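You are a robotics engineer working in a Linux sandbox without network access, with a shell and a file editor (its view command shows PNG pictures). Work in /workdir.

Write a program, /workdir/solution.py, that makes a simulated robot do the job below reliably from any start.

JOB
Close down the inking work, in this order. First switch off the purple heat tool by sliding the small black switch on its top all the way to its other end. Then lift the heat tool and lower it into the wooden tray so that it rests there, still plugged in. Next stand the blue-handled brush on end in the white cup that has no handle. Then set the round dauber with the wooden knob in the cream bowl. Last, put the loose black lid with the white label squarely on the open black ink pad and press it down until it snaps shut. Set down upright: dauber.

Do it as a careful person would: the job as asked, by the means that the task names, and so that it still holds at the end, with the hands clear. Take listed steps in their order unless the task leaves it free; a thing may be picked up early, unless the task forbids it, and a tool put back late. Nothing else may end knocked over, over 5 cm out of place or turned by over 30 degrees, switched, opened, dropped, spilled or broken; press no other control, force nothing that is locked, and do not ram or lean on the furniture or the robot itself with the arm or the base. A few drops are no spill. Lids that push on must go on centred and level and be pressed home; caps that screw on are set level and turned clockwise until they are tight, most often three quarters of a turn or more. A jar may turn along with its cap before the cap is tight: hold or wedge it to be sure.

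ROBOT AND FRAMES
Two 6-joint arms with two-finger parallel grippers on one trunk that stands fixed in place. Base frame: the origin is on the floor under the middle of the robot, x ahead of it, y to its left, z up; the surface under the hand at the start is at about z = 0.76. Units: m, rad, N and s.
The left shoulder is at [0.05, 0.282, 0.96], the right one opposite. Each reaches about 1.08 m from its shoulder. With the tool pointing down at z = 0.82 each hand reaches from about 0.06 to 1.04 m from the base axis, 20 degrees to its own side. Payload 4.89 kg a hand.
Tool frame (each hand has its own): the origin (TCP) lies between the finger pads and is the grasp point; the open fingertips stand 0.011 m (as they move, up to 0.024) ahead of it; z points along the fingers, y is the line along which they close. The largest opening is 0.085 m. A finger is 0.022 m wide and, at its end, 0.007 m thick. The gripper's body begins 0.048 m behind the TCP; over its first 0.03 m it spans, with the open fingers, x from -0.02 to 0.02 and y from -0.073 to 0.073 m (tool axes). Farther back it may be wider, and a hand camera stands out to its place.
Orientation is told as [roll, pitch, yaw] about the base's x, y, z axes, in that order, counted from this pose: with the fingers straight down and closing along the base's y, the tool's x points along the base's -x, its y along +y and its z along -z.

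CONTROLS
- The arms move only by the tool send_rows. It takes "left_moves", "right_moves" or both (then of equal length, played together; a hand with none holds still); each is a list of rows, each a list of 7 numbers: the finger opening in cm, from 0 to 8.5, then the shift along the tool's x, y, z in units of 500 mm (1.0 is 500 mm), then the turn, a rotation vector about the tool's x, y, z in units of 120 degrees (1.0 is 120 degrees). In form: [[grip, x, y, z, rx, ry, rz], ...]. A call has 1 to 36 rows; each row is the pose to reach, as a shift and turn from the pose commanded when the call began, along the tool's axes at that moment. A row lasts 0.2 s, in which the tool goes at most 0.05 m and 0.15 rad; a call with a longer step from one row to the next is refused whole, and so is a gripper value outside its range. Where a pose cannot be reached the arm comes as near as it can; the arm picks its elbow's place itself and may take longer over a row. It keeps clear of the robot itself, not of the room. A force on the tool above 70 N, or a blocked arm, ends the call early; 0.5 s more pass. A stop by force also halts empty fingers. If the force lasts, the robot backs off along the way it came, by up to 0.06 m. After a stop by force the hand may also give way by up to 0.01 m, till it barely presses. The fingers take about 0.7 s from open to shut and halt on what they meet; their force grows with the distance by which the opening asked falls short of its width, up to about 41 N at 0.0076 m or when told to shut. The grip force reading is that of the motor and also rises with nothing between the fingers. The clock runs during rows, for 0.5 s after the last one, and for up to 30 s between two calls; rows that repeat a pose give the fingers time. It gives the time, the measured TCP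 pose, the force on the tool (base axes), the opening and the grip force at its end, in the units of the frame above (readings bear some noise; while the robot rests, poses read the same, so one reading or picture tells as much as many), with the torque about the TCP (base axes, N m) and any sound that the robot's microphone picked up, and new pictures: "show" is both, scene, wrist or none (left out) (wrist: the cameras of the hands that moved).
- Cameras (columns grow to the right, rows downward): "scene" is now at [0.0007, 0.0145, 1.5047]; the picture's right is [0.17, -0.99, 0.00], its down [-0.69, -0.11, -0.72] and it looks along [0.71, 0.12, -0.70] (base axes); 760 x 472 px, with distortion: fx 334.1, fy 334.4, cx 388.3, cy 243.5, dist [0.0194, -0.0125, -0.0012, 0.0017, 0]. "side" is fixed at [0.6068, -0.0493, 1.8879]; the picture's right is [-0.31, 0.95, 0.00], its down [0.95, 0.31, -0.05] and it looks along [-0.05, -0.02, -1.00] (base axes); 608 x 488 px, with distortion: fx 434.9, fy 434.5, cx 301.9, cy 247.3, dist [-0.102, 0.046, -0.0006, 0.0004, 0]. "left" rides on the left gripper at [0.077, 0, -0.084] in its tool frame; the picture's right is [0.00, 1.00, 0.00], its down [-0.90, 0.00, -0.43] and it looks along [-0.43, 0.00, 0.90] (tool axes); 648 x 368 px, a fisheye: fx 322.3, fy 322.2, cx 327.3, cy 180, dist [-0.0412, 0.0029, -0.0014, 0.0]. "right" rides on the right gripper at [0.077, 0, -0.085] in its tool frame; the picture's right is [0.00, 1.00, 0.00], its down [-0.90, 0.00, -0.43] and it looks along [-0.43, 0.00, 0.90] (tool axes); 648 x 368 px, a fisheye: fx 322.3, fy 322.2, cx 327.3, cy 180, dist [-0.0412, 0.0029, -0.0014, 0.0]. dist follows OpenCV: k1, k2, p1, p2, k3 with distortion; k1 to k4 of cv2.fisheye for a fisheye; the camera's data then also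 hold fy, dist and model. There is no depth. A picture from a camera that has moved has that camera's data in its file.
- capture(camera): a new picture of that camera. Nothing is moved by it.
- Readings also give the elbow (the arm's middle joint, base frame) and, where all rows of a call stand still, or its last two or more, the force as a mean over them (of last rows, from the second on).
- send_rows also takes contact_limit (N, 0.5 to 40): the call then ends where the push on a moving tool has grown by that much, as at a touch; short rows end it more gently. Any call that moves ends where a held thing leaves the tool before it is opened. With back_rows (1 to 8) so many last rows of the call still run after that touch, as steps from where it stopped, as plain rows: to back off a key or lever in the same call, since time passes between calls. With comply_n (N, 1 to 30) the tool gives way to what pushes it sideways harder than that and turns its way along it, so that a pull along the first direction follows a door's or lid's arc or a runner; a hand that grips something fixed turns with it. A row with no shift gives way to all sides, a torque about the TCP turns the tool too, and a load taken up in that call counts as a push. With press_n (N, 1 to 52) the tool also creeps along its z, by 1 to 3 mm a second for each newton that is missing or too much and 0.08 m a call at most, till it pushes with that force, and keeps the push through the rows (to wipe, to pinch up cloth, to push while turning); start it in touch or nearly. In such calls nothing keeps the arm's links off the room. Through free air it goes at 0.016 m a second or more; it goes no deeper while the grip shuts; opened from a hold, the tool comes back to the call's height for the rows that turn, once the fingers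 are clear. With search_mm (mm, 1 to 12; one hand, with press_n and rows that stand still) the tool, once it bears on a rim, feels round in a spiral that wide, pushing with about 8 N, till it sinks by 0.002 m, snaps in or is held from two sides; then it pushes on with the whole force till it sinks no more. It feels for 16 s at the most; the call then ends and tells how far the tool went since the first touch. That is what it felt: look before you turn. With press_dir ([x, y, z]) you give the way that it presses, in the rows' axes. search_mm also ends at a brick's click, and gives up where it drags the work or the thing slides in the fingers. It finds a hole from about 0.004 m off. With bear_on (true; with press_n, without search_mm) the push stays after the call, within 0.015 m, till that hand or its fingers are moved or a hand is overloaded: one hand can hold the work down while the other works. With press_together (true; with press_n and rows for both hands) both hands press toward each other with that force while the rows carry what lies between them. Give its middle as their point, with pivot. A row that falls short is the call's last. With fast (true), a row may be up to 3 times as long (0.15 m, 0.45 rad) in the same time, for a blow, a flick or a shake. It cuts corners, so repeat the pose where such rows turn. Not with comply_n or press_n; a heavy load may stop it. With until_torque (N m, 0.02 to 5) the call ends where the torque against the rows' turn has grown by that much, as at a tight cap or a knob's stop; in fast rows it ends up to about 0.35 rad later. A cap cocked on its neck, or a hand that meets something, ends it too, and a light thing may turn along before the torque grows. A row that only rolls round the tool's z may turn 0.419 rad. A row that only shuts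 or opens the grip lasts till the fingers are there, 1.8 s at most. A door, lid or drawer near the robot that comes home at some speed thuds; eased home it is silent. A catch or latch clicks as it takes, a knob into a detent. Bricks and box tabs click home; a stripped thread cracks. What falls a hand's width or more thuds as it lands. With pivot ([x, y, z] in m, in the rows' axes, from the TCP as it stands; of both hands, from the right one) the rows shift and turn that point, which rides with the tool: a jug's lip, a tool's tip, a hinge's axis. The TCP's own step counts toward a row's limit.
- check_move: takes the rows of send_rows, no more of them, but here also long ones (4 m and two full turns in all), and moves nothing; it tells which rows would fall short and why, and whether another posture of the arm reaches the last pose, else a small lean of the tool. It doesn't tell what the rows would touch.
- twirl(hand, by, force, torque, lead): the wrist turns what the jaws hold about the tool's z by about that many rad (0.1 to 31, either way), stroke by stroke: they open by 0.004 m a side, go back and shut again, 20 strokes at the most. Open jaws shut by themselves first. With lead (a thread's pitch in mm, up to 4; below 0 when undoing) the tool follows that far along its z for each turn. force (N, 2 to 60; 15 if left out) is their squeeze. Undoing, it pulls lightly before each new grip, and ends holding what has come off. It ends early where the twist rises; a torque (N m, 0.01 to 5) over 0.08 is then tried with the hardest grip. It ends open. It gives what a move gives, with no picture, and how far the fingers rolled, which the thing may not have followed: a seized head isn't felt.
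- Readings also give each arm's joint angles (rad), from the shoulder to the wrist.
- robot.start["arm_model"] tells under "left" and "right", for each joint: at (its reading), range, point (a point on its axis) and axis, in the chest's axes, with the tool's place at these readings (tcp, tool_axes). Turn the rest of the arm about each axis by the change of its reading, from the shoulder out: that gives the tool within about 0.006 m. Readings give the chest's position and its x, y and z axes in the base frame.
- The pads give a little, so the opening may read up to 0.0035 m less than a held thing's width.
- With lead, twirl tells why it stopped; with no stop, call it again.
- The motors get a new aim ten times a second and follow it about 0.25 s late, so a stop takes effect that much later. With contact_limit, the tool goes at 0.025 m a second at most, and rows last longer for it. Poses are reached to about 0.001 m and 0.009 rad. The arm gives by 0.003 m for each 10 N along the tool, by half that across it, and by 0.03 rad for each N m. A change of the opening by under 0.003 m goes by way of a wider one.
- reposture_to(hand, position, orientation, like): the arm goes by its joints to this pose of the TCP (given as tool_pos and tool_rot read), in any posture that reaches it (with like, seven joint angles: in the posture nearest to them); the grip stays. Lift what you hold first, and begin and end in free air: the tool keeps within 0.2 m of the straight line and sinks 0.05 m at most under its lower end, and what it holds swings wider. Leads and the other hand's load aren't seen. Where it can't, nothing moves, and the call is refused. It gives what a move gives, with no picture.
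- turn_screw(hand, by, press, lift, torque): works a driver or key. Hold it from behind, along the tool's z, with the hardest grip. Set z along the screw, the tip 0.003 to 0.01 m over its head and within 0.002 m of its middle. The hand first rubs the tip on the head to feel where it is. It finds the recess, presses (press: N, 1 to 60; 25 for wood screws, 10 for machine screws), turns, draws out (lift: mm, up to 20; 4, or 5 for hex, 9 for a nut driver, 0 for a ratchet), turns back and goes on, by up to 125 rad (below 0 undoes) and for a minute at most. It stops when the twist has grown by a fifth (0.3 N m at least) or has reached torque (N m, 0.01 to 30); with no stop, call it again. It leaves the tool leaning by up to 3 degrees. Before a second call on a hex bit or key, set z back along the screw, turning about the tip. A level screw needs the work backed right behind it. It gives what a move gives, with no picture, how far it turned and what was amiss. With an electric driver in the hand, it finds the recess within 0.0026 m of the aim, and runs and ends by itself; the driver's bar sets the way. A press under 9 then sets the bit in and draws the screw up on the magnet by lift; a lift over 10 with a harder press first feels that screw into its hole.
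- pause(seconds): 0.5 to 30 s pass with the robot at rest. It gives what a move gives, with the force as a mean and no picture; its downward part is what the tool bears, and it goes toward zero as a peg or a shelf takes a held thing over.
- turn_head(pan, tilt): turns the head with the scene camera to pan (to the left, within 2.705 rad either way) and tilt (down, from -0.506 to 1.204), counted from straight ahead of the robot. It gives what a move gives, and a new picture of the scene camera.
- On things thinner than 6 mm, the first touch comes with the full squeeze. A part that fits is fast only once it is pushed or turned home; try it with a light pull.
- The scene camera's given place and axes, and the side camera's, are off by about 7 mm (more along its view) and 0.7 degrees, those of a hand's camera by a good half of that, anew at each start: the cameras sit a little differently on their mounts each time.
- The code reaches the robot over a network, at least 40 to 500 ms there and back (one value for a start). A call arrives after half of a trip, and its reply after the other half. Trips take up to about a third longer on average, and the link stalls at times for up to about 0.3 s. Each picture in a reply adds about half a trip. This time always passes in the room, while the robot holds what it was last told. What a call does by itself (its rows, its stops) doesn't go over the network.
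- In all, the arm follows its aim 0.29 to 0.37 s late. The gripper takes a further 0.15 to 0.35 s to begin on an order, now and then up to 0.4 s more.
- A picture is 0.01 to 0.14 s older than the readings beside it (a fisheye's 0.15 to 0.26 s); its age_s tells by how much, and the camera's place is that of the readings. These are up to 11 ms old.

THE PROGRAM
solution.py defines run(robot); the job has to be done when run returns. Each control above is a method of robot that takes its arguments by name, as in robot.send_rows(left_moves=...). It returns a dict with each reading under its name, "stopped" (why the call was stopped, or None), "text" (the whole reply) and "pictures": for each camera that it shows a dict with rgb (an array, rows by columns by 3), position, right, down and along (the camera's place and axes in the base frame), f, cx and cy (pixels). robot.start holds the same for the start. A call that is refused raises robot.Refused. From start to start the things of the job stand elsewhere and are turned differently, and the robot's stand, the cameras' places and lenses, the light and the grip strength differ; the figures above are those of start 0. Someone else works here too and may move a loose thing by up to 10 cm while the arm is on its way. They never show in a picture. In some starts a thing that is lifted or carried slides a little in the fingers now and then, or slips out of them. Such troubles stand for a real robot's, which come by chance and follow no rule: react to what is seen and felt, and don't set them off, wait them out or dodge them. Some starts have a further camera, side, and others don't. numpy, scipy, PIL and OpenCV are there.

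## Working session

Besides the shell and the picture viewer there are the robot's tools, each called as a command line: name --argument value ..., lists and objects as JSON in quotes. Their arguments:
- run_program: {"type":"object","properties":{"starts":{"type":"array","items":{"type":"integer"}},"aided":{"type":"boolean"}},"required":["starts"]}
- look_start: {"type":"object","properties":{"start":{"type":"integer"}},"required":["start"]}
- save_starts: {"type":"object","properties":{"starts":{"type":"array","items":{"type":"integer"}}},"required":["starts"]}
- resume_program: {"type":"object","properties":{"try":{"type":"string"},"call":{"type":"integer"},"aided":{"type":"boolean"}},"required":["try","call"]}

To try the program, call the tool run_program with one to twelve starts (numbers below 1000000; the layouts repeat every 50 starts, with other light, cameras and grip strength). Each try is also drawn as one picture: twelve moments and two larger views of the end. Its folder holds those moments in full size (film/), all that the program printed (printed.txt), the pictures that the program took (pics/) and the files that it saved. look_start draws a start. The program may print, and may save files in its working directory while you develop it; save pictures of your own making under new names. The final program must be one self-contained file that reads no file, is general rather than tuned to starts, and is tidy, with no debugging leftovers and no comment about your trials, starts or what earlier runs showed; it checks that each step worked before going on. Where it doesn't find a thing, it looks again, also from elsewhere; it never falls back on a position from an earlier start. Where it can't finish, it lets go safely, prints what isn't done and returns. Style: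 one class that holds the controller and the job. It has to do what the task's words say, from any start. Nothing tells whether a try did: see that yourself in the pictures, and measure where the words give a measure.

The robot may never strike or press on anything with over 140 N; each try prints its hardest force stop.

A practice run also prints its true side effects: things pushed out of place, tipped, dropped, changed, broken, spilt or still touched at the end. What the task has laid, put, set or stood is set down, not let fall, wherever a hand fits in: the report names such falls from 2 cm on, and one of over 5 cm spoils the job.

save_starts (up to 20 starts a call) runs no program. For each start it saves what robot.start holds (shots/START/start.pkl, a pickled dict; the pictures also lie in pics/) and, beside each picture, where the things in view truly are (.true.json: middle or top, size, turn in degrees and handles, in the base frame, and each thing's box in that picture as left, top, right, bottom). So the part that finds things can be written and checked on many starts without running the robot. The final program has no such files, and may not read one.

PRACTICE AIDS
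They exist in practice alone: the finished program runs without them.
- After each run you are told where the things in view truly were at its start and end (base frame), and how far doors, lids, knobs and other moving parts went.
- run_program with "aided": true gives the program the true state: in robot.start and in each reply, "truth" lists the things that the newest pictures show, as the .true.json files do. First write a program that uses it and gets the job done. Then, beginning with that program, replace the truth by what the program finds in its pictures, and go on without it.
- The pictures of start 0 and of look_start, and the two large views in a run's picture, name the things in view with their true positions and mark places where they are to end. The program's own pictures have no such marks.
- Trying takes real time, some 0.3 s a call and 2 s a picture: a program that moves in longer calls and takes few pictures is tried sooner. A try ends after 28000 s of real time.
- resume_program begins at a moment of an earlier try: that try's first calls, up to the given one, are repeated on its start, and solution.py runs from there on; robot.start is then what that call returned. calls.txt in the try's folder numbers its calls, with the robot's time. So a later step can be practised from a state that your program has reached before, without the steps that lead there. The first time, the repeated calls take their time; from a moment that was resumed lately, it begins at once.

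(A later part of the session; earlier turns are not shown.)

View /workdir/v/a.png

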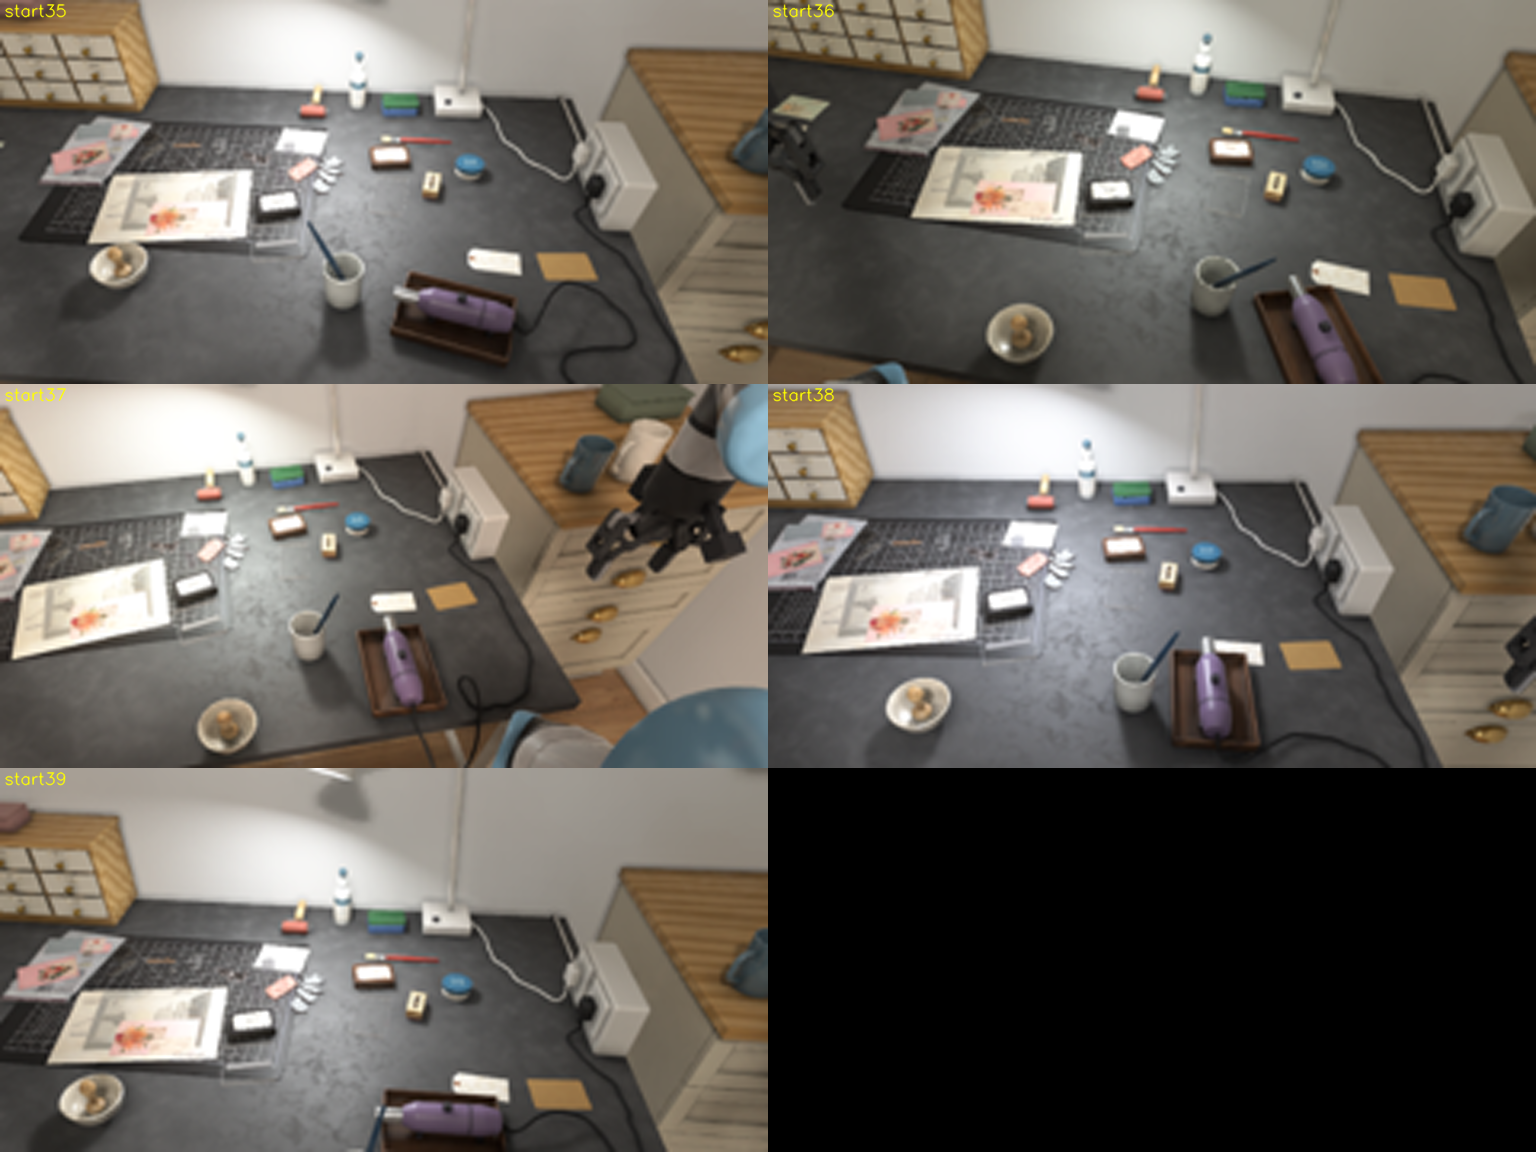

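View /workdir/runs/049_start38/film.png

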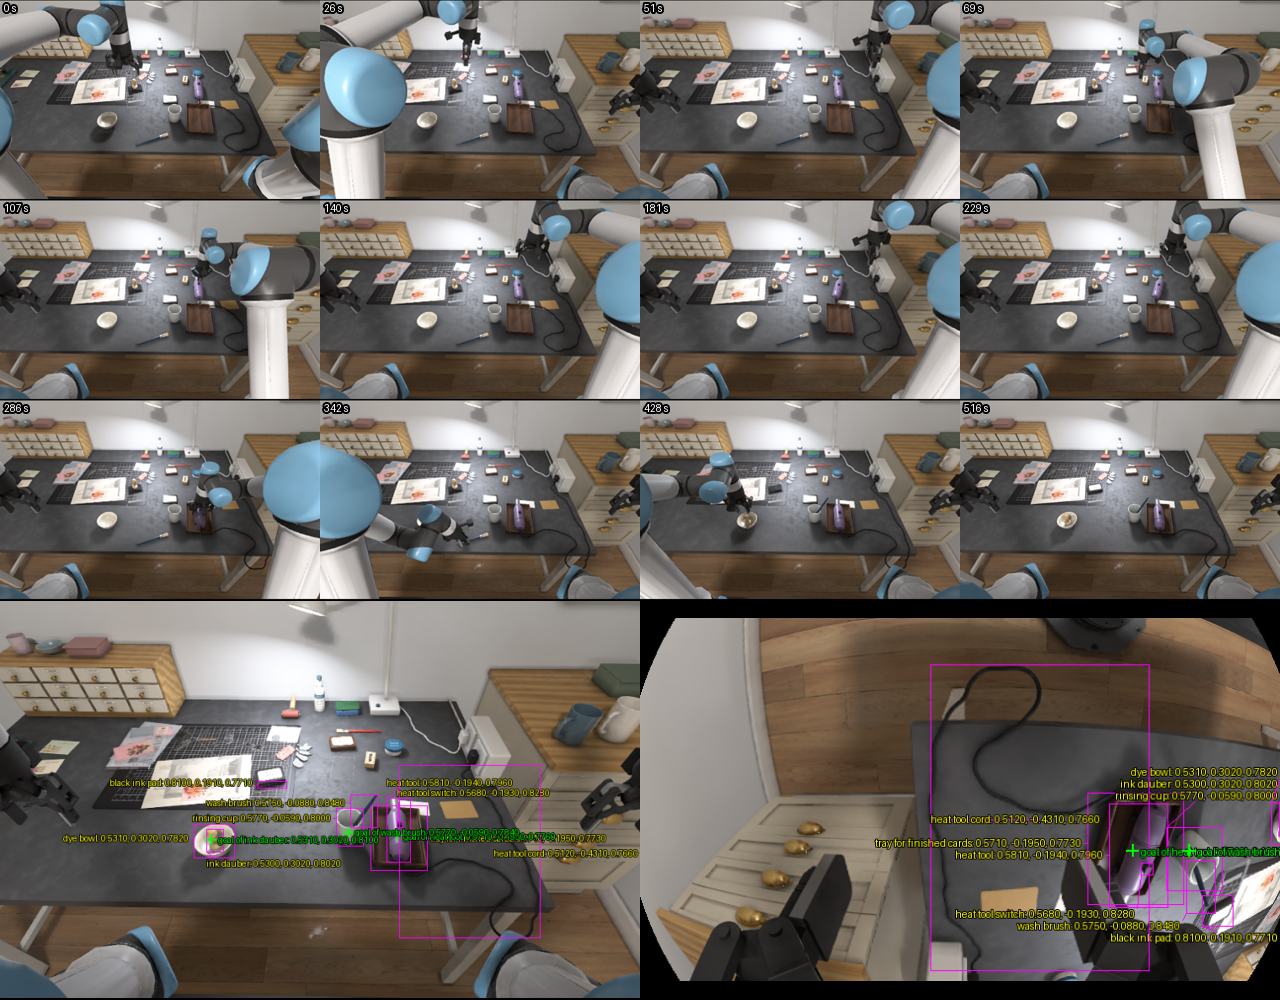

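run_program --starts '[40,41,42,43,44]'

```text
start 40: the program ran to its end; ended at 645 s after 330 calls; force stops 0; side effects: none; picture: runs/050_start40/film.png
truly, at the start (base frame, m): heat tool switch middle [0.799, -0.3, 0.82], slid to 0.012 (shut 0.0, open 0.012); heat tool middle [0.8, -0.299, 0.788], turned -116.0 degrees; tray for finished cards middle [0.489, -0.123, 0.772], turned 114.0 degrees; wash brush middle [0.422, 0.189, 0.765], turned 101.0 degrees; rinsing cup middle [0.6, 0.05, 0.8], turned -90.0 degrees; ink dauber middle [0.81, 0.191, 0.814], turned -90.0 degrees; dye bowl middle [0.498, 0.376, 0.782], turned 35.0 degrees; black ink pad middle [0.81, 0.191, 0.771], turned -74.0 degrees; white tag middle [0.69, -0.26, 0.76], turned -96.0 degrees; kraft backing card middle [0.685, -0.4, 0.76], turned -86.0 degrees; ink pad lid middle [0.72, -0.04, 0.766], turned -90.0 degrees; square acrylic block middle [0.702, 0.178, 0.77], turned -77.0 degrees; long lettering stamp middle [0.702, 0.178, 0.764], turned 103.0 degrees; heat tool cord middle [0.591, -0.458, 0.765]; heat tool plug middle [0.845, -0.473, 0.835], turned 180.0 degrees; wooden stamp middle [0.9, -0.145, 0.772], turned -10.0 degrees
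truly, at the end (base frame, m): heat tool switch middle [0.492, -0.128, 0.826], slid to 0.0 (shut 0.0, open 0.012); heat tool middle [0.486, -0.116, 0.795], turned -63.0 degrees; tray for finished cards middle [0.489, -0.123, 0.772], turned 114.0 degrees; wash brush middle [0.613, 0.076, 0.848], turned 62.0 degrees; rinsing cup middle [0.6, 0.05, 0.8], turned -90.0 degrees; ink dauber middle [0.498, 0.375, 0.802], turned -90.0 degrees; dye bowl middle [0.498, 0.376, 0.782], turned 35.0 degrees; black ink pad middle [0.81, 0.192, 0.771], turned -74.0 degrees; heat tool cord middle [0.548, -0.426, 0.765]
truly, parts that move: heat tool switch slides from 0 (shut) to 12 (open) mm: 12 at the start, -0 to 12 on the way, 0 at the end
Trouble: the heat tool was not seen at its place.
Trouble: the heat tool slipped out of the fingers.
Trouble: the heat tool was not seen at its place.
Trouble: the heat tool was not seen at its place.

start 41: the program ran to its end; ended at 414 s after 222 calls; force stops 0; side effects: none; picture: runs/050_start41/film.png
truly, at the start (base frame, m): heat tool switch middle [0.789, -0.22, 0.82], slid to 0.012 (shut 0.0, open 0.012); heat tool middle [0.789, -0.219, 0.788], turned -96.0 degrees; tray for finished cards middle [0.534, -0.133, 0.772], turned 156.0 degrees; wash brush middle [0.482, 0.105, 0.765], turned 118.0 degrees; rinsing cup middle [0.598, 0.121, 0.8], turned -85.0 degrees; ink dauber middle [0.86, 0.241, 0.814], turned -90.0 degrees; dye bowl middle [0.498, 0.317, 0.782], turned 64.0 degrees; black ink pad middle [0.86, 0.241, 0.771], turned -74.0 degrees; square acrylic block middle [0.752, 0.228, 0.77], turned -77.0 degrees; long lettering stamp middle [0.752, 0.228, 0.764], turned 103.0 degrees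; pink ledger card middle [0.816, 0.433, 0.763], turned -82.0 degrees; scrap paper sheet middle [0.856, 0.472, 0.763]; white tag middle [0.74, -0.21, 0.76], turned -96.0 degrees; heat tool cord middle [0.64, -0.404, 0.765]; kraft backing card middle [0.735, -0.351, 0.76], turned -86.0 degrees; craft mat middle [0.949, 0.466, 0.761], turned -90.0 degrees
truly, at the end (base frame, m): heat tool switch middle [0.539, -0.136, 0.826], slid to 0.0 (shut 0.0, open 0.012); heat tool middle [0.527, -0.13, 0.794], turned -23.0 degrees; tray for finished cards middle [0.534, -0.133, 0.772], turned 157.0 degrees; wash brush middle [0.626, 0.129, 0.847], turned 16.0 degrees; rinsing cup middle [0.598, 0.121, 0.8], turned -85.0 degrees; ink dauber middle [0.498, 0.318, 0.802], turned -90.0 degrees; dye bowl middle [0.498, 0.317, 0.782], turned 64.0 degrees; black ink pad middle [0.861, 0.24, 0.771], turned -73.0 degrees; heat tool cord middle [0.634, -0.365, 0.765]
truly, parts that move: heat tool switch slides from 0 (shut) to 12 (open) mm: 12 at the start, -0 to 12 on the way, 0 at the end

start 42: the program ran to its end; ended at 429 s after 228 calls; force stops 0; side effects: none; picture: runs/050_start42/film.png
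truly, at the start (base frame, m): heat tool switch middle [0.799, -0.287, 0.82], slid to 0.012 (shut 0.0, open 0.012); heat tool middle [0.8, -0.286, 0.788], turned -162.0 degrees; tray for finished cards middle [0.53, -0.236, 0.772], turned -105.0 degrees; wash brush middle [0.466, -0.072, 0.765], turned -178.0 degrees; rinsing cup middle [0.457, 0.143, 0.8], turned 165.0 degrees; ink dauber middle [0.81, 0.141, 0.814], turned -90.0 degrees; dye bowl middle [0.553, 0.398, 0.782], turned -131.0 degrees; black ink pad middle [0.81, 0.141, 0.771], turned -74.0 degrees; square acrylic block middle [0.702, 0.128, 0.77], turned -77.0 degrees; long lettering stamp middle [0.702, 0.128, 0.764], turned 103.0 degrees; pink ledger card middle [0.766, 0.333, 0.763], turned -82.0 degrees; white tag middle [0.69, -0.31, 0.76], turned -96.0 degrees
truly, at the end (base frame, m): heat tool switch middle [0.531, -0.236, 0.829], slid to 0.0 (shut 0.0, open 0.012); heat tool middle [0.533, -0.224, 0.796], turned -104.0 degrees; tray for finished cards middle [0.53, -0.235, 0.772], turned -105.0 degrees; wash brush middle [0.482, 0.137, 0.84], turned -14.0 degrees; rinsing cup middle [0.457, 0.143, 0.8], turned 165.0 degrees; ink dauber middle [0.553, 0.398, 0.802], turned -90.0 degrees; dye bowl middle [0.553, 0.398, 0.782], turned -131.0 degrees; black ink pad middle [0.811, 0.141, 0.771], turned -73.0 degrees; heat tool cord middle [0.521, -0.528, 0.766]
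truly, parts that move: heat tool switch slides from 0 (shut) to 12 (open) mm: 12 at the start, -0 to 12 on the way, 0 at the end

start 43: the program ran to its end; ended at 532 s after 278 calls; force stops 0; side effects: none; picture: runs/050_start43/film.png
truly, at the start (base frame, m): heat tool switch middle [0.819, -0.263, 0.82], slid to 0.012 (shut 0.0, open 0.012); heat tool middle [0.82, -0.264, 0.788], turned 131.0 degrees; tray for finished cards middle [0.511, -0.171, 0.772], turned -21.0 degrees; wash brush middle [0.501, 0.04, 0.765], turned 2.0 degrees; rinsing cup middle [0.629, 0.136, 0.8], turned -152.0 degrees; ink dauber middle [0.86, 0.191, 0.814], turned -90.0 degrees; dye bowl middle [0.586, 0.418, 0.782], turned -80.0 degrees; black ink pad middle [0.86, 0.191, 0.771], turned -74.0 degrees; heat tool cord middle [0.6, -0.375, 0.769]; white tag middle [0.74, -0.26, 0.76], turned -96.0 degrees; ink pad lid middle [0.77, -0.04, 0.766], turned -90.0 degrees
truly, at the end (base frame, m): heat tool switch middle [0.515, -0.166, 0.828], slid to 0.0007 (shut 0.0, open 0.012); heat tool middle [0.502, -0.165, 0.796], turned -21.0 degrees; tray for finished cards middle [0.51, -0.171, 0.772], turned -21.0 degrees; wash brush middle [0.653, 0.129, 0.839], turned -13.0 degrees; rinsing cup middle [0.629, 0.136, 0.8], turned -152.0 degrees; ink dauber middle [0.585, 0.419, 0.802], turned -90.0 degrees; dye bowl middle [0.586, 0.418, 0.782], turned -80.0 degrees; black ink pad middle [0.86, 0.191, 0.771], turned -73.0 degrees; heat tool cord middle [0.604, -0.434, 0.766]
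truly, parts that move: heat tool switch slides from 0 (shut) to 12 (open) mm: 12 at the start, -0 to 12 on the way, 0.7 at the end
Trouble: the heat tool slipped out of the fingers.
Trouble: the heat tool was not seen at its place.

start 44: the program ran to its end; ended at 482 s after 250 calls; force stops 0; side effects: none; picture: runs/050_start44/film.png
truly, at the start (base frame, m): heat tool switch middle [0.862, -0.336, 0.82], slid to 0.012 (shut 0.0, open 0.012); heat tool middle [0.862, -0.336, 0.788], turned -47.0 degrees; tray for finished cards middle [0.597, -0.206, 0.772], turned -45.0 degrees; wash brush middle [0.483, 0.117, 0.765], turned 144.0 degrees; rinsing cup middle [0.623, -0.013, 0.8], turned -13.0 degrees; ink dauber middle [0.86, 0.141, 0.814], turned -90.0 degrees; dye bowl middle [0.522, 0.279, 0.782], turned -157.0 degrees; black ink pad middle [0.86, 0.141, 0.771], turned -74.0 degrees; white tag middle [0.74, -0.31, 0.76], turned -96.0 degrees; square acrylic block middle [0.752, 0.128, 0.77], turned -77.0 degrees; long lettering stamp middle [0.752, 0.128, 0.764], turned 103.0 degrees; kraft backing card middle [0.735, -0.45, 0.76], turned -86.0 degrees; ink pad lid middle [0.77, -0.09, 0.766], turned -90.0 degrees
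truly, at the end (base frame, m): heat tool switch middle [0.601, -0.21, 0.826], slid to 0.0 (shut 0.0, open 0.012); heat tool middle [0.592, -0.201, 0.794], turned -45.0 degrees; tray for finished cards middle [0.596, -0.206, 0.772], turned -45.0 degrees; wash brush middle [0.642, 0.002, 0.838], turned 43.0 degrees; rinsing cup middle [0.623, -0.013, 0.8], turned -13.0 degrees; ink dauber middle [0.523, 0.278, 0.802], turned -90.0 degrees; dye bowl middle [0.522, 0.279, 0.782], turned -157.0 degrees; black ink pad middle [0.861, 0.14, 0.771], turned -74.0 degrees; heat tool cord middle [0.599, -0.491, 0.765]
truly, parts that move: heat tool switch slides from 0 (shut) to 12 (open) mm: 12 at the start, -0 to 12 on the way, 0 at the end
Trouble: the brush was not seen at its place.
```

```bash
cd /workdir && cmp main.py solution.py && echo same && ls runs/050 runs/050/* | head -60 && cat mont.py && wc -l solution.py
```

```text
same
import cv2,sys,numpy as np
def montage(ims,cols,out,scale=1.0,labels=None):
    h=max(i.shape[0] for i in ims); w=max(i.shape[1] for i in ims)
    rows=(len(ims)+cols-1)//cols
    M=np.zeros((rows*h,cols*w,3),np.uint8)
    for k,i in enumerate(ims):
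        i=i.copy()
        if labels: cv2.putText(i,str(labels[k]),(4,16),0,0.55,(0,255,255),1,cv2.LINE_AA)
        r,c=divmod(k,cols); M[r*h:r*h+i.shape[0],c*w:c*w+i.shape[1]]=i
    if scale!=1: M=cv2.resize(M,None,fx=scale,fy=scale,interpolation=cv2.INTER_AREA if scale<1 else cv2.INTER_CUBIC)
    cv2.imwrite(out,M)
if __name__=='__main__':
    out=sys.argv[1]; cols=int(sys.argv[2]); sc=float(sys.argv[3]); fs=sys.argv[4:]
    montage([cv2.imread(f) for f in fs],cols,out,sc,[f[-32:] for f in fs])
1235 solution.pyls: cannot access 'runs/050': No such file or directory
ls: cannot access 'runs/050/*': No such file or directory
```

```bash
cd /workdir && ls | head -80; ls runs | tail -15; ls runs/050* | head -40
```

```text
a1.py
base.py
cal.py
cal2.py
cordv.py
dev.py
dims.py
e1.py
e2.py
e3.py
e4.py
e5.py
e6.py
e7.py
e8.py
ed.py
exp1.py
geo.py
hv.py
lab.py
lg.sh
main.py
main_v1.py
main_v2.py
main_v3.py
main_v4.py
main_v5.py
main_v6.py
main_v7.py
main_v8.py
main_v9.py
mk.sh
mont.py
mounts.pkl
off.py
orth.py
pics
pk.py
runs
shots
solution.py
src
start0
summ.py
t1.py
t2.py
t3.py
tdet.py
tfeet.py
tfeet2.py
tfeet3.py
tflip.py
tly.py
tnear.py
tnoz.py
tpad.py
tpap.py
treg.py
truemount.py
tsw.py
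tw.py
v
x0.py
x1.py
x2.py
x3.py
x4.py
x5.py
x6.py
048_start34
048_start80
048_start82
048_start83
048_start84
049_start35
049_start36
049_start37
049_start38
049_start39
050_start40
050_start41
050_start42
050_start43
050_start44
runs/050_start40:
calls.txt
film
film.png
pics
printed.txt
solution.py

runs/050_start41:
calls.txt
film
film.png
pics
printed.txt
solution.py

runs/050_start42:
calls.txt
film
film.png
pics
printed.txt
solution.py

runs/050_start43:
calls.txt
film
film.png
pics
printed.txt
solution.py

runs/050_start44:
calls.txt
film
film.png
pics
printed.txt
solution.py
```

```bash
cd /workdir && sed -n 1,620p solution.py
```

```text
"""Close down the inking work: heat tool, brush, dauber and ink pad lid.

Poses are 4 x 4 matrices in the base frame. Each thing is modelled as a few convex
parts and is found by laying their outlines on the colour edges in the pictures of
the hand cameras. A step that goes wrong raises RuntimeError and is begun again from
what the cameras then show.
"""
from itertools import combinations, product
from types import SimpleNamespace

import cv2
import numpy as np
from numpy.linalg import inv, norm
from scipy.ndimage import map_coordinates
from scipy.optimize import least_squares
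from scipy.spatial.distance import cdist
from scipy.spatial.transform import Rotation


def shifted(x=0.0, y=0.0, z=0.0):
    pose = np.eye(4)
    pose[:3, 3] = x, y, z
    return pose


def turned(axes, angles):
    pose = np.eye(4)
    pose[:3, :3] = Rotation.from_euler(axes, angles).as_matrix()
    return pose


def nudged(step):
    """The pose made of a shift and a rotation vector."""
    pose = shifted(*step[:3])
    pose[:3, :3] = Rotation.from_rotvec(step[3:]).as_matrix()
    return pose


def raised(pose, height):
    return shifted(z=height) @ pose


def placed(pose, points):
    return np.asarray(points) @ pose[:3, :3].T + pose[:3, 3]


def apart(one, other):
    """The level distance between two poses."""
    return norm((one - other)[:2, 3])


def stands(pose):
    return pose[2, 2] > 0.8


def yaw_of(pose):
    return np.arctan2(pose[1, 0], pose[0, 0])


def roll_of(pose):
    return np.arctan2(pose[2, 1], pose[2, 2])


def wrap(angle):
    return (angle + np.pi) % (2 * np.pi) - np.pi


def turn_between(one, other, period):
    """The least turn from one pose to another, for a thing that looks the same after a period."""
    return (yaw_of(other) - yaw_of(one) + period / 2) % period - period / 2 if period else 0.0


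def unit(vectors):
    return vectors / (norm(vectors, axis=-1, keepdims=True) + 1e-12)


def lathe(axis, *profile):
    """Points on a round body, from pairs of place along the axis and radius."""
    angles = np.linspace(0, 2 * np.pi, 32, endpoint=False)
    points = [(at, r * np.cos(a), r * np.sin(a)) for at, r in profile for a in angles]
    return np.roll(points, "xyz".index(axis), axis=1)


def block(length, width, levels, corner=0.001, middle=0.0):
    """Points on a box with rounded upright corners."""
    angles = np.linspace(0, np.pi / 2, 5)
    return np.array([(middle + sx * (length / 2 - corner * (1 - np.cos(a))),
                      sy * (width / 2 - corner * (1 - np.sin(a))), z)
                     for sx, sy, a, z in product((1, -1), (1, -1), angles, levels)])


def cloud(bodies, spacing=0.008):
    """Points spread evenly over convex bodies."""
    points = np.vstack([np.linspace(body, np.roll(body, len(body) // part, axis=0), 16).reshape(-1, 3)
                        for body in bodies for part in (2, 4, 8)])
    return points[np.unique(np.round(points / spacing), axis=0, return_index=True)[1]]


def thing(parts, period, stances, level=0.0, sign=None, least=0.55, sag=0.0):
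    """The model of a thing.

    parts: points and tone of each convex part. period: the turn after which it looks
    the same, 0 if it is round. stances: the poses over the table in which it can rest.
    sign, level: the part to search for (the first, if left out) and the height of its
    outline seen from above. least: the quality at which a sighting is believed.
    sag: how far it can slide down between the fingers and be caught again.
    """
    return SimpleNamespace(parts=parts, period=period, stances=stances, level=level, least=least, sag=sag,
                           sign=sign or parts[0], cloud=cloud([points for points, _ in parts]))


TABLE = 0.76
CLUTTER = TABLE + 0.045
DOWN = np.diag([-1.0, 1.0, -1.0, 1.0])
SIDE = {"left": 1, "right": -1}
WIDE = 0.085
LENS = np.array([0.077, 0.0, -0.084])
WRIST = cloud([block(0.04, 0.11, (-0.08, -0.05)), lathe("z", (-0.2, 0.045), (-0.08, 0.04)),
               block(0.06, 0.045, (-0.11, -0.07), middle=0.07)])

# How far a fit may shift a thing along x, y, z and turn it about them.
FLAT = (0.02, 0.02, 0, 0, 0, 0.2)
FREE = (0.008, 0.008, 0.008, 0.1, 0.1, 0.1)
GRIPPED = (0.005, 0.001, 0.008, 0.03, 0.1, 0.03)

# A tone weighs log red, green and blue so that a part exceeds what is around it.
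PALE = (0.5, 0.5, 0.5)
WHITE = (-0.5, 0.5, 1.0)
DARK = (-1.0, -1.0, -1.0)
PURPLE = (3.0, -6.0, 3.0)
NOT_PURPLE = (-2.0, 2.0, -2.0)
BLUE = (-2.5, 0.0, 2.5)
BROWN = (2.0, 0.0, -2.0)
BEECH = (2.5, 0.0, -2.0)
LABEL = (2.5, 0.0, -1.7)
BLACK = (-3.0, 0.0, 1.0)
PLAIN = (1.0, 1.0, 1.0)  # An even patch that ends at the first edge, light or dark.

TRAY_FLOOR, CUP_FLOOR, BOWL_FLOOR = 0.007, 0.005, 0.007
PAD_TOP, LID_SHUT = 0.017, 0.0085
SWITCH_ON, SWITCH_OFF, SWITCH_TOP = 0.001, 0.013, 0.0355
BRUSH_END = 0.0875
CARRY_LEVEL = TABLE + 0.17  # Clears the socket block beside the heat tool.
TIPPING_TWIST = 0.03  # The cord's torque from which the heat tool may roll off its feet.
CORD_WAY = -1.9  # The heading that leads the cord out of the tray away from the other things.
CORD_ZONE = (0.64, -0.34), (0.2, 0.18)  # Its middle and half its size.
CORD_SHADE = 0.2  # By how much the cord at least darkens the table, in log brightness.
PAPERS = ("card", "tag")

THINGS = {
    "heat tool": thing(
        [(lathe("x", (-0.056, 0.017), (-0.037, 0.0254), (0.073, 0.0263), (0.101, 0.0197)), PURPLE),
         (lathe("x", (-0.102, 0.0125), (-0.06, 0.0125)), PALE)],
        2 * np.pi, [shifted(z=0.03)], least=0.4),
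    "switch": thing([(block(0.0133, 0.0133, (0.024, 0.0335), 0.002), NOT_PURPLE)], np.pi, []),
    "feet": thing([(block(0.012, 0.036, (-0.03, -0.019), middle=x), NOT_PURPLE) for x in (-0.031, 0.069)],
                  2 * np.pi, []),
    "tray": thing([(block(0.2005, 0.141, (0.004, 0.0225), 0.003), BROWN)], np.pi, [shifted()], 0.0225),
    "brush": thing(
        [(lathe("x", (-0.041, 0.005), (0.0, 0.0053), (0.05, 0.0043), (0.086, 0.0026)), BLUE),
         (block(0.021, 0.019, (-0.001, 0.003), 0.003, -0.0775), BEECH)],
        2 * np.pi, [shifted(z=0.005)]),
    "cup": thing([(lathe("z", (0.002, 0.0335), (0.08, 0.0362)), PALE)], 0, [shifted()], 0.08),
    "bowl": thing(
        [(lathe("z", (0.0, 0.028), (0.007, 0.036), (0.02, 0.0465), (0.042, 0.0523)), PALE)],
        0, [shifted()], 0.042),
    "dauber": thing(
        [(lathe("z", (0.04, 0.0075), (0.057, 0.0136), (0.066, 0.0095)), BEECH),
         (lathe("z", (0.009, 0.0177), (0.013, 0.0177), (0.022, 0.007)), BEECH),
         (lathe("z", (0.02, 0.007), (0.042, 0.0075)), BEECH)],
        0, [shifted(z=PAD_TOP + 0.002), shifted(z=0.001), shifted(z=0.019) @ turned("y", 1.65)], 0.057,
        sag=0.045),
    "lid": thing(
        [(block(0.0768, 0.0509, (0.012,), 0.0095), LABEL),
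         (block(0.0915, 0.0685, (0.0, 0.0115), 0.007), BLACK)],
        np.pi, [shifted(), shifted(z=PAD_TOP)], 0.012),
    "pad": thing([(block(0.0765, 0.0537, (0.0165,), 0.004), PLAIN)], np.pi, [shifted(z=0.002)], 0.012,
                 sign=(block(0.092, 0.069, (0.0, 0.012), 0.007), DARK)),
    "card": thing([(block(0.1, 0.07, (0.0005,), 0.002), BEECH)], np.pi, [shifted()], least=0.72),
    "tag": thing([(block(0.1, 0.055, (0.0005,), 0.006), WHITE)], np.pi, [shifted()], least=0.72),
}


class InkingJob:
    """The controller of the robot and the five steps of the job."""

    def __init__(self, robot):
        self.robot = robot
        self.now = robot.start
        self.opening = {hand: WIDE for hand in SIDE}
        self.mount = {hand: np.eye(4) for hand in SIDE}
        self.heard = ""
        self.at = {}
        self.homes = {}
        self.load = None
        self.blocked = []
        self.rightings = 0
        self.strictness = dict.fromkeys(THINGS, 1.0)

    # -------------------------------------------------------------- motion

    def tool(self, hand):
        return shifted(*self.now[f"{hand}_tool_pos"]) @ turned("xyz", self.now[f"{hand}_tool_rot"]) @ DOWN

    def width(self, hand):
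        return self.now[f"{hand}_gripper_width"]

    @staticmethod
    def posture(hand, pose):
        """Angles of the shoulder and the three wrist joints, and the stretch of the arm."""
        wrist = placed(pose, (0, 0, -0.242)) - (0.06, 0.42 * SIDE[hand], 0.96)
        radius = max(norm(wrist[:2]), 0.14)
        swing = np.arctan2(wrist[1], wrist[0]) + SIDE[hand] * np.arcsin(0.134 / radius)
        angles = Rotation.from_matrix((turned("z", -swing) @ pose @ DOWN)[:3, :3]).as_euler("YXZ")
        stretch = np.hypot(np.sqrt(radius ** 2 - 0.134 ** 2) - 0.1 * np.cos(angles[0]),
                           wrist[2] + 0.1 * np.sin(angles[0]))
        return np.array([swing, *angles]), stretch

    def reaches(self, hand, pose):
        (_, pitch, roll, spin), stretch = self.posture(hand, pose)
        return 0.22 < stretch < 0.8 and -1.3 < pitch < 0.7 and abs(roll) < 1.1 and abs(spin) < 2.85

    def path(self, hand, start, goal, pace=0.04):
        """Poses on the straight line to a goal, turning the way that the wrist can."""
        first, last = (self.posture(hand, pose)[0] for pose in (start, goal))
        swing, pitch, roll, spin = last - first
        turn = norm([pitch, roll, abs(swing + spin) + abs(swing) / 2])
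        count = int(max(norm((goal - start)[:3, 3]) / pace, turn / 0.11)) + 1
        places = np.linspace(start[:3, 3], goal[:3, 3], count + 1)[1:]
        angles = np.linspace(first, last, count + 1)[1:]
        return [shifted(*place) @ turned("z", angle[0]) @ turned("YXZ", angle[1:]) @ DOWN
                for place, angle in zip(places, angles)]

    def follow(self, hand, poses, **options):
        """Send a hand through poses; tell whether a touch stopped it."""
        for first in range(0, len(poses), 36):
            chunk, here = poses[first:first + 36], inv(self.tool(hand))
            rows = [[self.opening[hand] * 100, *(step[:3, 3] / 0.5).tolist(),
                     *(Rotation.from_matrix(step[:3, :3]).as_rotvec(degrees=True) / 120).tolist()]
                    for step in here @ chunk]
            self.now = self.robot.send_rows(**{f"{hand}_moves": rows}, **options)
            self.heard += "".join(line for line in self.now["text"].splitlines() if "heard" in line)
            lost = "left the tool" in (self.now["stopped"] or "")
            if self.load and self.load.hand == hand and (lost or self.width(hand) < self.load.width / 2):
                name = self.load.name
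                self.at[name] = shifted(*self.tool(hand)[:2, 3], TABLE) @ THINGS[name].stances[0]
                self.load = None
                raise RuntimeError(f"the {name} slipped out of the fingers")
            if self.now["stopped"]:
                if not options:
                    raise RuntimeError(self.now["stopped"])
                return True
            if not options and norm((self.tool(hand) - chunk[-1])[:3, 3]) > 0.02:
                raise RuntimeError(f"the {hand} arm fell short")
        return False

    def move(self, hand, goal, pace=0.04, **options):
        return self.follow(hand, self.path(hand, self.tool(hand), goal, pace), **options)

    def tour(self, hand, goals):
        """Go slowly through goals without stopping."""
        poses = [self.tool(hand)]
        for goal in goals:
            poses += self.path(hand, poses[-1], goal, 0.02)
        self.follow(hand, poses[1:])

    def rise(self, hand, height, pace=0.04):
        self.move(hand, raised(self.tool(hand), height), pace)

    def withdraw(self, hand):
        self.move(hand, self.tool(hand) @ shifted(z=-0.07), 0.015)

    def settle(self, hand, goal):
        """Work off what is left of the arm's error."""
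        for _ in range(3):
            if norm((self.tool(hand) - goal)[:3, 3]) > 0.0005:
                self.move(hand, goal)

    def lower(self, hand, goal):
        """Go to a goal through what should be free air."""
        if self.move(hand, goal, 0.01, contact_limit=5) and self.tool(hand)[2, 3] > goal[2, 3] + 0.003:
            self.blocked.append(self.tool(hand))
            raise RuntimeError("something is in the way")

    def touch_down(self, hand, goal, force, depth=0.006, pace=0.0015):
        """Feel down past a goal; give the height over it of the touch."""
        self.move(hand, raised(goal, -depth), pace, contact_limit=force)
        return self.tool(hand)[2, 3] - goal[2, 3]

    def jaws(self, hand, opening):
        self.opening[hand] = opening
        self.follow(hand, [self.tool(hand)])

    def park(self, hand):
        holding = self.load and self.load.hand == hand
        self.travel(hand, shifted(0.36, 0.48 * SIDE[hand], 1.08) @ DOWN, None if holding else WIDE)

    # ----------------------------------------------------------- clearance

    @staticmethod
    def fingertip(opening):
        """How far the fingertips stand ahead of the TCP."""
        return np.sqrt(0.057 ** 2 - (opening / 2 - 0.005) ** 2) - 0.0325

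    def fingers(self, opening):
        """Corners of the two pads and of the links behind them, in the tool frame."""
        half, tip = opening / 2, self.fingertip(opening)
        pad = list(product((-0.011, 0.011), (half, half + 0.008), (tip - 0.04, tip)))
        link = [*product((-0.016, 0.016), (half + 0.002, half + 0.028), (tip - 0.035,)),
                *product((-0.02, 0.02), (0.003, 0.04 + half * 0.8), (-0.055,))]
        return [np.multiply(part, (1, side, 1)) for part in (pad, link) for side in (1, -1)]

    def bulk(self, opening):
        """Points on the fingers, the gripper's body and the camera, in the tool frame."""
        return np.vstack([cloud(self.fingers(opening)), WRIST])

    def room(self, points, without=None, most=0.06):
        """The gap between points and the known things, taken as solid down to the table."""
        clouds = [placed(pose, THINGS[name].cloud) for name, pose in self.at.items()
                  if name not in (without, self.load and self.load.name, *PAPERS)]
        gap = most
        for others in clouds:
            low, high = others.min(axis=0) - (most, most, 1), others.max(axis=0) + most
            near = points[((points > low) & (points < high)).all(axis=1)]
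            if len(near):
                gap = min(gap, np.maximum(cdist(near[:, :2], others[:, :2]), near[:, 2:] - others[:, 2]).min())
        return gap

    def travel(self, hand, goal, opening=None):
        """Go up, across and down to a goal, no higher than the things on the way call for."""
        body = self.bulk(max(self.width(hand), opening or 0))
        if self.load and self.load.hand == hand:
            model = THINGS[self.load.name]
            body = np.vstack([body, placed(shifted(z=model.sag) @ self.load.pose, model.cloud)])
        here = self.tool(hand)
        for level in np.arange(min(here[2, 3], goal[2, 3]), 1.2, 0.015):
            start, end = (raised(pose, max(level - pose[2, 3], 0)) for pose in (here, goal))
            across = self.path(hand, start, end, 0.025)
            if all(points[:, 2].min() > CLUTTER and self.room(points) > 0.018
< truncated lines 340-372 >
... view = SimpleNamespace(
            given=given, camera=given @ self.mount[hand], dist=picture["dist"],
            colour=np.log(picture["rgb"].astype(np.float32) + 12),
            focus=np.array([picture["f"], picture["fy"]]), middle=np.array([picture["cx"], picture["cy"]]))
        rows, columns = np.indices(view.colour.shape[:2])
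        view.clear = np.uint8(np.hypot(columns - view.middle[0], rows - view.middle[1]) < 325)
        view.clear[[0, -1]] = view.clear[:, [0, -1]] = 0
        return self.hiding(view, [placed(tool, part) for part in self.fingers(opening)])

    def look(self, hand):
        """Take a picture at rest. What the hand holds is masked, as it is and as if it had sunk."""
        self.follow(hand, [self.tool(hand)] * 2)
        picture = self.robot.capture(camera=hand)["pictures"][hand]
        view = self.view_of(hand, picture, self.tool(hand), self.width(hand))
        if self.load and self.load.hand == hand:
            if self.load.name == "lid":
                self.measure_load(view)
            for sunk in (0, 0.008):
                view = self.without(view, self.load.name, raised(self.tool(hand) @ self.load.pose, -sunk))
        return view

    def viewpoint(self, spot, yaw, distance, pitch=0.0):
        """The tool pose that has a spot in the clear upper part of the picture."""
        ahead = LENS + distance * unit(np.array([-0.16 if self.load else -0.27, 0, 1]))
        return shifted(*spot) @ turned("ZY", (yaw, pitch)) @ DOWN @ shifted(*-ahead)

    def look_at(self, hand, spot, yaw, distance):
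        """Look at a spot from the direction nearest to yaw that the arm can manage."""
        options = [(self.viewpoint(spot, yaw + turn, distance, pitch), abs(turn) / 50 + abs(pitch) / 20)
                   for turn, pitch in product(np.radians(range(-180, 180, 30)), (0, -0.25, -0.5))]
        self.travel(hand, options[self.choose(hand, options, self.width(hand))][0])
        return self.look(hand)

    @staticmethod
    def project(view, points):
        local = (points - view.camera[:3, 3]) @ view.camera[:3, :3]
        radius = np.hypot(local[..., 0], local[..., 1]) + 1e-9
        angle = np.arctan2(radius, local[..., 2])
        bent = angle * np.polyval([*view.dist[::-1], 1], np.minimum(angle, 1.5) ** 2)
        return local[..., :2] * (bent / radius)[..., None] * view.focus + view.middle

    @staticmethod
    def sample(image, pixels):
        return cv2.remap(image, np.float32(pixels), None, cv2.INTER_LINEAR)

    @staticmethod
    def plane(middle, span, height, cell):
        """A level grid of points, with x along its columns and y along its rows."""
        xs, ys = (np.arange(-reach, reach, cell) + at for at, reach in zip(middle, span))
        return np.stack(np.broadcast_arrays(xs, ys[:, None], height), axis=-1)

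    def outline(self, view, points, count=60):
        """Points round a convex body as the camera sees it, their pixels and outward normals."""
        rays = points - view.camera[:3, 3]
        ahead = unit(unit(rays).mean(axis=0))
        right = unit(np.cross(view.camera[:3, 1], ahead))
        flat = rays @ np.transpose([right, np.cross(ahead, right)]) / (rays @ ahead)[:, None]
        ring = cv2.convexHull(np.float32(flat), returnPoints=False)[:, 0]
        ring = np.append(ring, ring[0])
        way = np.append(0, np.cumsum(norm(np.diff(flat[ring], axis=0), axis=1)))
        stops = (np.arange(count) + np.array([[0.5], [0.4], [0.6]])) * way[-1] / count
        places = np.stack([np.interp(stops, way, column) for column in points[ring].T], axis=-1)
        pixels, before, after = self.project(view, places)
        return places[0], pixels, unit((after - before)[:, ::-1] * (1, -1))

    def hiding(self, view, bodies, margin=4):
        """A copy of a view in which the pixels that convex bodies cover tell nothing."""
        clear = view.clear.copy()
        for points in bodies:
            _, pixels, normals = self.outline(view, points)
            cv2.fillPoly(clear, [np.int32(pixels + margin * normals)], 0)
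        return SimpleNamespace(**{**vars(view), "clear": clear})

    def without(self, view, name, pose):
        return self.hiding(view, [placed(pose, points) for points, _ in THINGS[name].parts], 3)

    def matches(self, views, middle, cell=0.001, half=12, reach=16):
        """Corners seen in two views: the two views' numbers and where each puts it on the table."""
        grid, maps, found = self.plane(middle, (0.35, 0.35), TABLE, cell), [], []
        for view in views:
            pixels = self.project(view, grid)
            grey = self.sample(np.exp(view.colour).mean(axis=-1), pixels)
            clear = cv2.erode(self.sample(view.clear, pixels), np.ones((15, 15)), borderValue=0)
            clear[:half + reach] = clear[-half - reach:] = clear[:, :half + reach] = clear[:, -half - reach:] = 0
            corners = cv2.goodFeaturesToTrack(grey, 400, 0.004, 8, mask=clear, blockSize=7)
            maps.append((grey, clear, [] if corners is None else corners[:, 0].astype(int)))
        for pair in combinations(range(len(views)), 2):
            (one, _, corners), (other, clear, _) = (maps[number] for number in pair)
            for u, v in corners:
                if not clear[v, u]:
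                    continue
                window, patch = (image[v - size:v + size + 1, u - size:u + size + 1]
                                 for image, size in ((other, half + reach), (one, half)))
                score = cv2.matchTemplate(window, patch, cv2.TM_CCOEFF_NORMED)
                _, top, _, (x, y) = cv2.minMaxLoc(score)
                if top < 0.8 or min(x, y) < 1 or max(x, y) >= 2 * reach:
                    continue
                low, high = score[[y, y - 1], [x - 1, x]], score[[y, y + 1], [x + 1, x]]
                shift = np.array([x, y]) - reach + (high - low) / (4 * top - 2 * low - 2 * high + 1e-6)
                score[max(y - 4, 0):y + 5, max(x - 4, 0):x + 5] = 0
                if score.max() < top - 0.04:
                    found.append((pair, (grid[v, u], grid[v, u] + np.append(shift * cell, 0))))
        if len(found) < 20:
            raise RuntimeError("the camera shows too little of the table")
        return (np.array(column) for column in zip(*found))

    def calibrate(self, hand, views, middle):
        """Correct the camera's mount so that rays to the same corner meet, near the table top.

        Returns the middle of those corners.
        """
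        pairs, places = self.matches(views, middle)
        given, cameras = (np.array([getattr(view, key) for view in views])[pairs] for key in ("given", "camera"))
        rays = unit(np.einsum("nkij,nki->nkj", cameras[..., :3, :3], places - cameras[..., :3, 3]))

        def misfit(step):
            poses = given @ nudged(step)
            first, second = np.einsum("nkij,nkj->kni", poses[..., :3, :3], rays)
            base, normal = poses[:, 1, :3, 3] - poses[:, 0, :3, 3], np.cross(first, second)
            depth = (np.cross(base, second) * normal).sum(axis=1) / (normal ** 2).sum(axis=1)
            height = poses[:, 0, 2, 3] + depth * first[:, 2] - TABLE - 0.001
            gap = (base * unit(normal)).sum(axis=1) / depth * views[0].focus[0]
            return np.concatenate([gap, 150 * height, 100 * step[:3], 60 * step[3:]])

        step = np.zeros(6)
        for scale in (2, 0.8, 0.35):
            step = least_squares(misfit, step, loss="cauchy", f_scale=scale, x_scale=0.001).x
        self.mount[hand] = nudged(step)
        for view in views:
            view.camera = view.given @ self.mount[hand]
        return np.median(places[:, 0], axis=0)

    def survey(self, hand):
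        """Four views from high up that cover a hand's half of the table."""
        side, views = SIDE[hand], []
        for x, y, yaw, pitch in ((0.5, 0.22, 0, 0.15), (0.68, 0.38, 1.6, -0.1),
                                 (0.82, 0.22, 0, -0.2), (0.68, 0.08, -1.6, 0.1)):
            self.travel(hand, self.viewpoint((x, y * side, TABLE), yaw * side, 0.42, pitch))
            views.append(self.look(hand))
        return views

    def prepare(self):
        """Look the table over with each hand in turn, calibrate its camera and find the things."""
        overview = []
        for hand in SIDE:
            self.park(hand)
        for hand in SIDE:
            views, middle = self.survey(hand), (0.68, 0.15 * SIDE[hand])
            spot = self.calibrate(hand, views, middle)
            views += [self.look_at(hand, spot, yaw * SIDE[hand], 0.23) for yaw in (-1.3, 0.3)]
            self.calibrate(hand, views, middle)
            overview += views
            self.park(hand)
        for name in ("heat tool", "tray", "brush", "cup", "bowl", "dauber", "lid"):
            self.find(name, overview)
        if "dauber" in self.at and self.at["dauber"][2, 3] > TABLE + PAD_TOP / 2:
            self.find("pad", overview, self.at["dauber"][:2, 3], (0.03, 0.03))

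    # ------------------------------------------------------------- finding

    def edges(self, view, parts, pose, reach):
        """A row for each visible outline point: place, normal, its edge's offset and strength, its share."""
        outlines = [self.outline(view, placed(pose, points)) for points, _ in parts]
        offsets, found = np.arange(-reach - 1.5, reach + 1.6, 0.5), []
        for (places, pixels, normals), (_, tone) in zip(outlines, parts):
            bare = np.ones(len(pixels), bool)
            for (_, others, _), (_, other_tone) in zip(outlines, parts):
                if others is not pixels and other_tone is tone:
                    bare &= [cv2.pointPolygonTest(np.float32(others), tuple(at), True) < -1 for at in pixels]
            track = pixels[:, None] + offsets[:, None] * normals[:, None]
            clear, shade = self.sample(view.clear, track), self.sample(view.colour, track) @ tone
            drop = (shade[:, :-4] - shade[:, 4:]) * clear[:, :-4] * clear[:, 4:]
            merit = drop / (1 + (offsets[2:-2] / reach) ** 2)
            if tone is PLAIN:
                drop = abs(drop)
                merit = np.tanh(2 * drop)
                merit[:, 5:] -= 1.2 * np.maximum.accumulate(merit, axis=1)[:, :-5]
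            best = np.argmax(merit[:, 1:-1], axis=1)
            low, top, high = (drop[np.arange(len(best)), best + k] for k in range(3))
            fine = np.clip((high - low) / np.maximum(4 * top - 2 * low - 2 * high, 1e-6), -1, 1)
            rows = np.column_stack([places, normals, offsets[3 + best] + fine / 2, np.clip(top / 0.3, 0, 1),
                                    np.full(len(best), 1 / max(bare.sum(), 20))])
            found.append(rows[bare & (clear[:, len(offsets) // 2] > 0)])
        return np.vstack(found)

    def fit(self, name, views, pose, slack=FLAT, reach=12.0, axes=None):
        """Refine a pose; give it and the share of the visible outline that lies on edges.

        The slack counts in the given axes, else in the base's axes at the thing's origin.
        """
        parts, slack, total = THINGS[name].parts, np.array(slack, float), np.zeros(6)
        axes = shifted(*pose[:3, 3]) if axes is None else axes
        if not THINGS[name].period and stands(pose):
            slack[5] = 0
        for span in (reach, reach, reach / 2, 3.0, 2.0):
            slopes, seen = [], []
            for view in views:
                rows = self.edges(view, parts, pose, span)
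                moved = [placed(axes @ nudged(step) @ inv(axes), rows[:, :3]) for step in np.diag(slack) * 0.01]
                flow = self.project(view, np.array(moved)) - self.project(view, rows[:, :3])
                slopes.append((flow * rows[:, 3:5]).sum(axis=-1).T * 100)
                seen.append(rows[:, 5:])
            slopes, (offset, strength, share) = np.vstack(slopes), np.vstack(seen).T
            step, scale = np.zeros(6), span
            for _ in range(6):
                weight = (strength / (1 + ((offset - slopes @ step) / scale) ** 2)) ** 2 / 4
                normal = (slopes.T * weight) @ slopes + np.eye(6)
                step = np.linalg.solve(normal, slopes.T @ (weight * offset) - total)
                scale = max(scale * 0.75, span / 3, 1.0)
            total += step
            pose = axes @ nudged(step * slack) @ inv(axes) @ pose
        hits = strength * (abs(offset - slopes @ step) < 1.5)
        return pose, hits @ share / max(share.sum(), 0.3 * len(parts))

    def best_fit(self, name, views, starts, *terms):
        return max((self.fit(name, views, start, *terms) for start in starts), key=lambda fit: fit[1])

    def candidates(self, name, views, middle, span, stance, cell=0.0025):
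        """Places at which edges follow the outline seen from above: poses to start a fit from, and a score."""
        model, (points, tone) = THINGS[name], THINGS[name].sign
        ring = cv2.convexHull(np.float32(placed(stance, points)[:, :2]))[:, 0]
        centre = (ring.min(axis=0) + ring.max(axis=0)) / 2
        size = int(norm(ring - centre, axis=1).max() / cell) + 4
        grid = self.plane(middle, np.add(span, size * cell), TABLE + placed(stance, (0, 0, model.level))[2], cell)
        field, cover = np.zeros((3, *grid.shape[:2]), np.float32), 0.3
        for view in views:
            pixels = self.project(view, grid)
            shade = cv2.GaussianBlur(view.colour @ np.float32(tone), (0, 0), 1.3)
            down, across = np.gradient(cv2.GaussianBlur(self.sample(shade, pixels), (0, 0), 0.7))
            clear, steep = cv2.erode(self.sample(view.clear, pixels), np.ones((5, 5))), np.hypot(across, down)
            field += np.array([across, down, steep]) * clear / (steep + 0.1)
            cover += clear
        field /= cover
        period = model.period if stands(stance) else 2 * np.pi
        flips = np.linspace(0, 2 * np.pi, 12 if period > model.period else 2 if period > np.pi else 1, endpoint=False)
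        yaws, scores = np.arange(0, min(period, np.pi) or 1e-9, 2 / size), []
        for yaw in yaws:
            stamp = np.zeros((2 * size + 1, 2 * size + 1), np.uint8)
            corners = (ring - centre) @ turned("z", yaw)[:2, :2].T / cell + size
            cv2.fillConvexPoly(stamp, np.int32(corners * 16), 1, shift=4)
            down, across = np.gradient(cv2.GaussianBlur(np.float32(stamp), (0, 0), 0.7))
            length, inside = np.hypot(across, down).sum(), np.float32(cv2.erode(stamp, np.ones((7, 7))))
            # Edges inside the outline count against a dark, even thing.
            stamps = across / length, down / length, -inside / (inside.sum() + 1) * (0.5 if tone is DARK else 0)
            scores.append(sum(cv2.matchTemplate(*pair, cv2.TM_CCORR) for pair in zip(field, stamps)))
        best, turn = np.max(scores, axis=0), np.argmax(scores, axis=0)
        for _ in range(3):
            _, score, _, (column, row) = cv2.minMaxLoc(best)
            place = shifted(*grid[row + size, column + size, :2], TABLE) @ turned("z", yaws[turn[row, column]])
```

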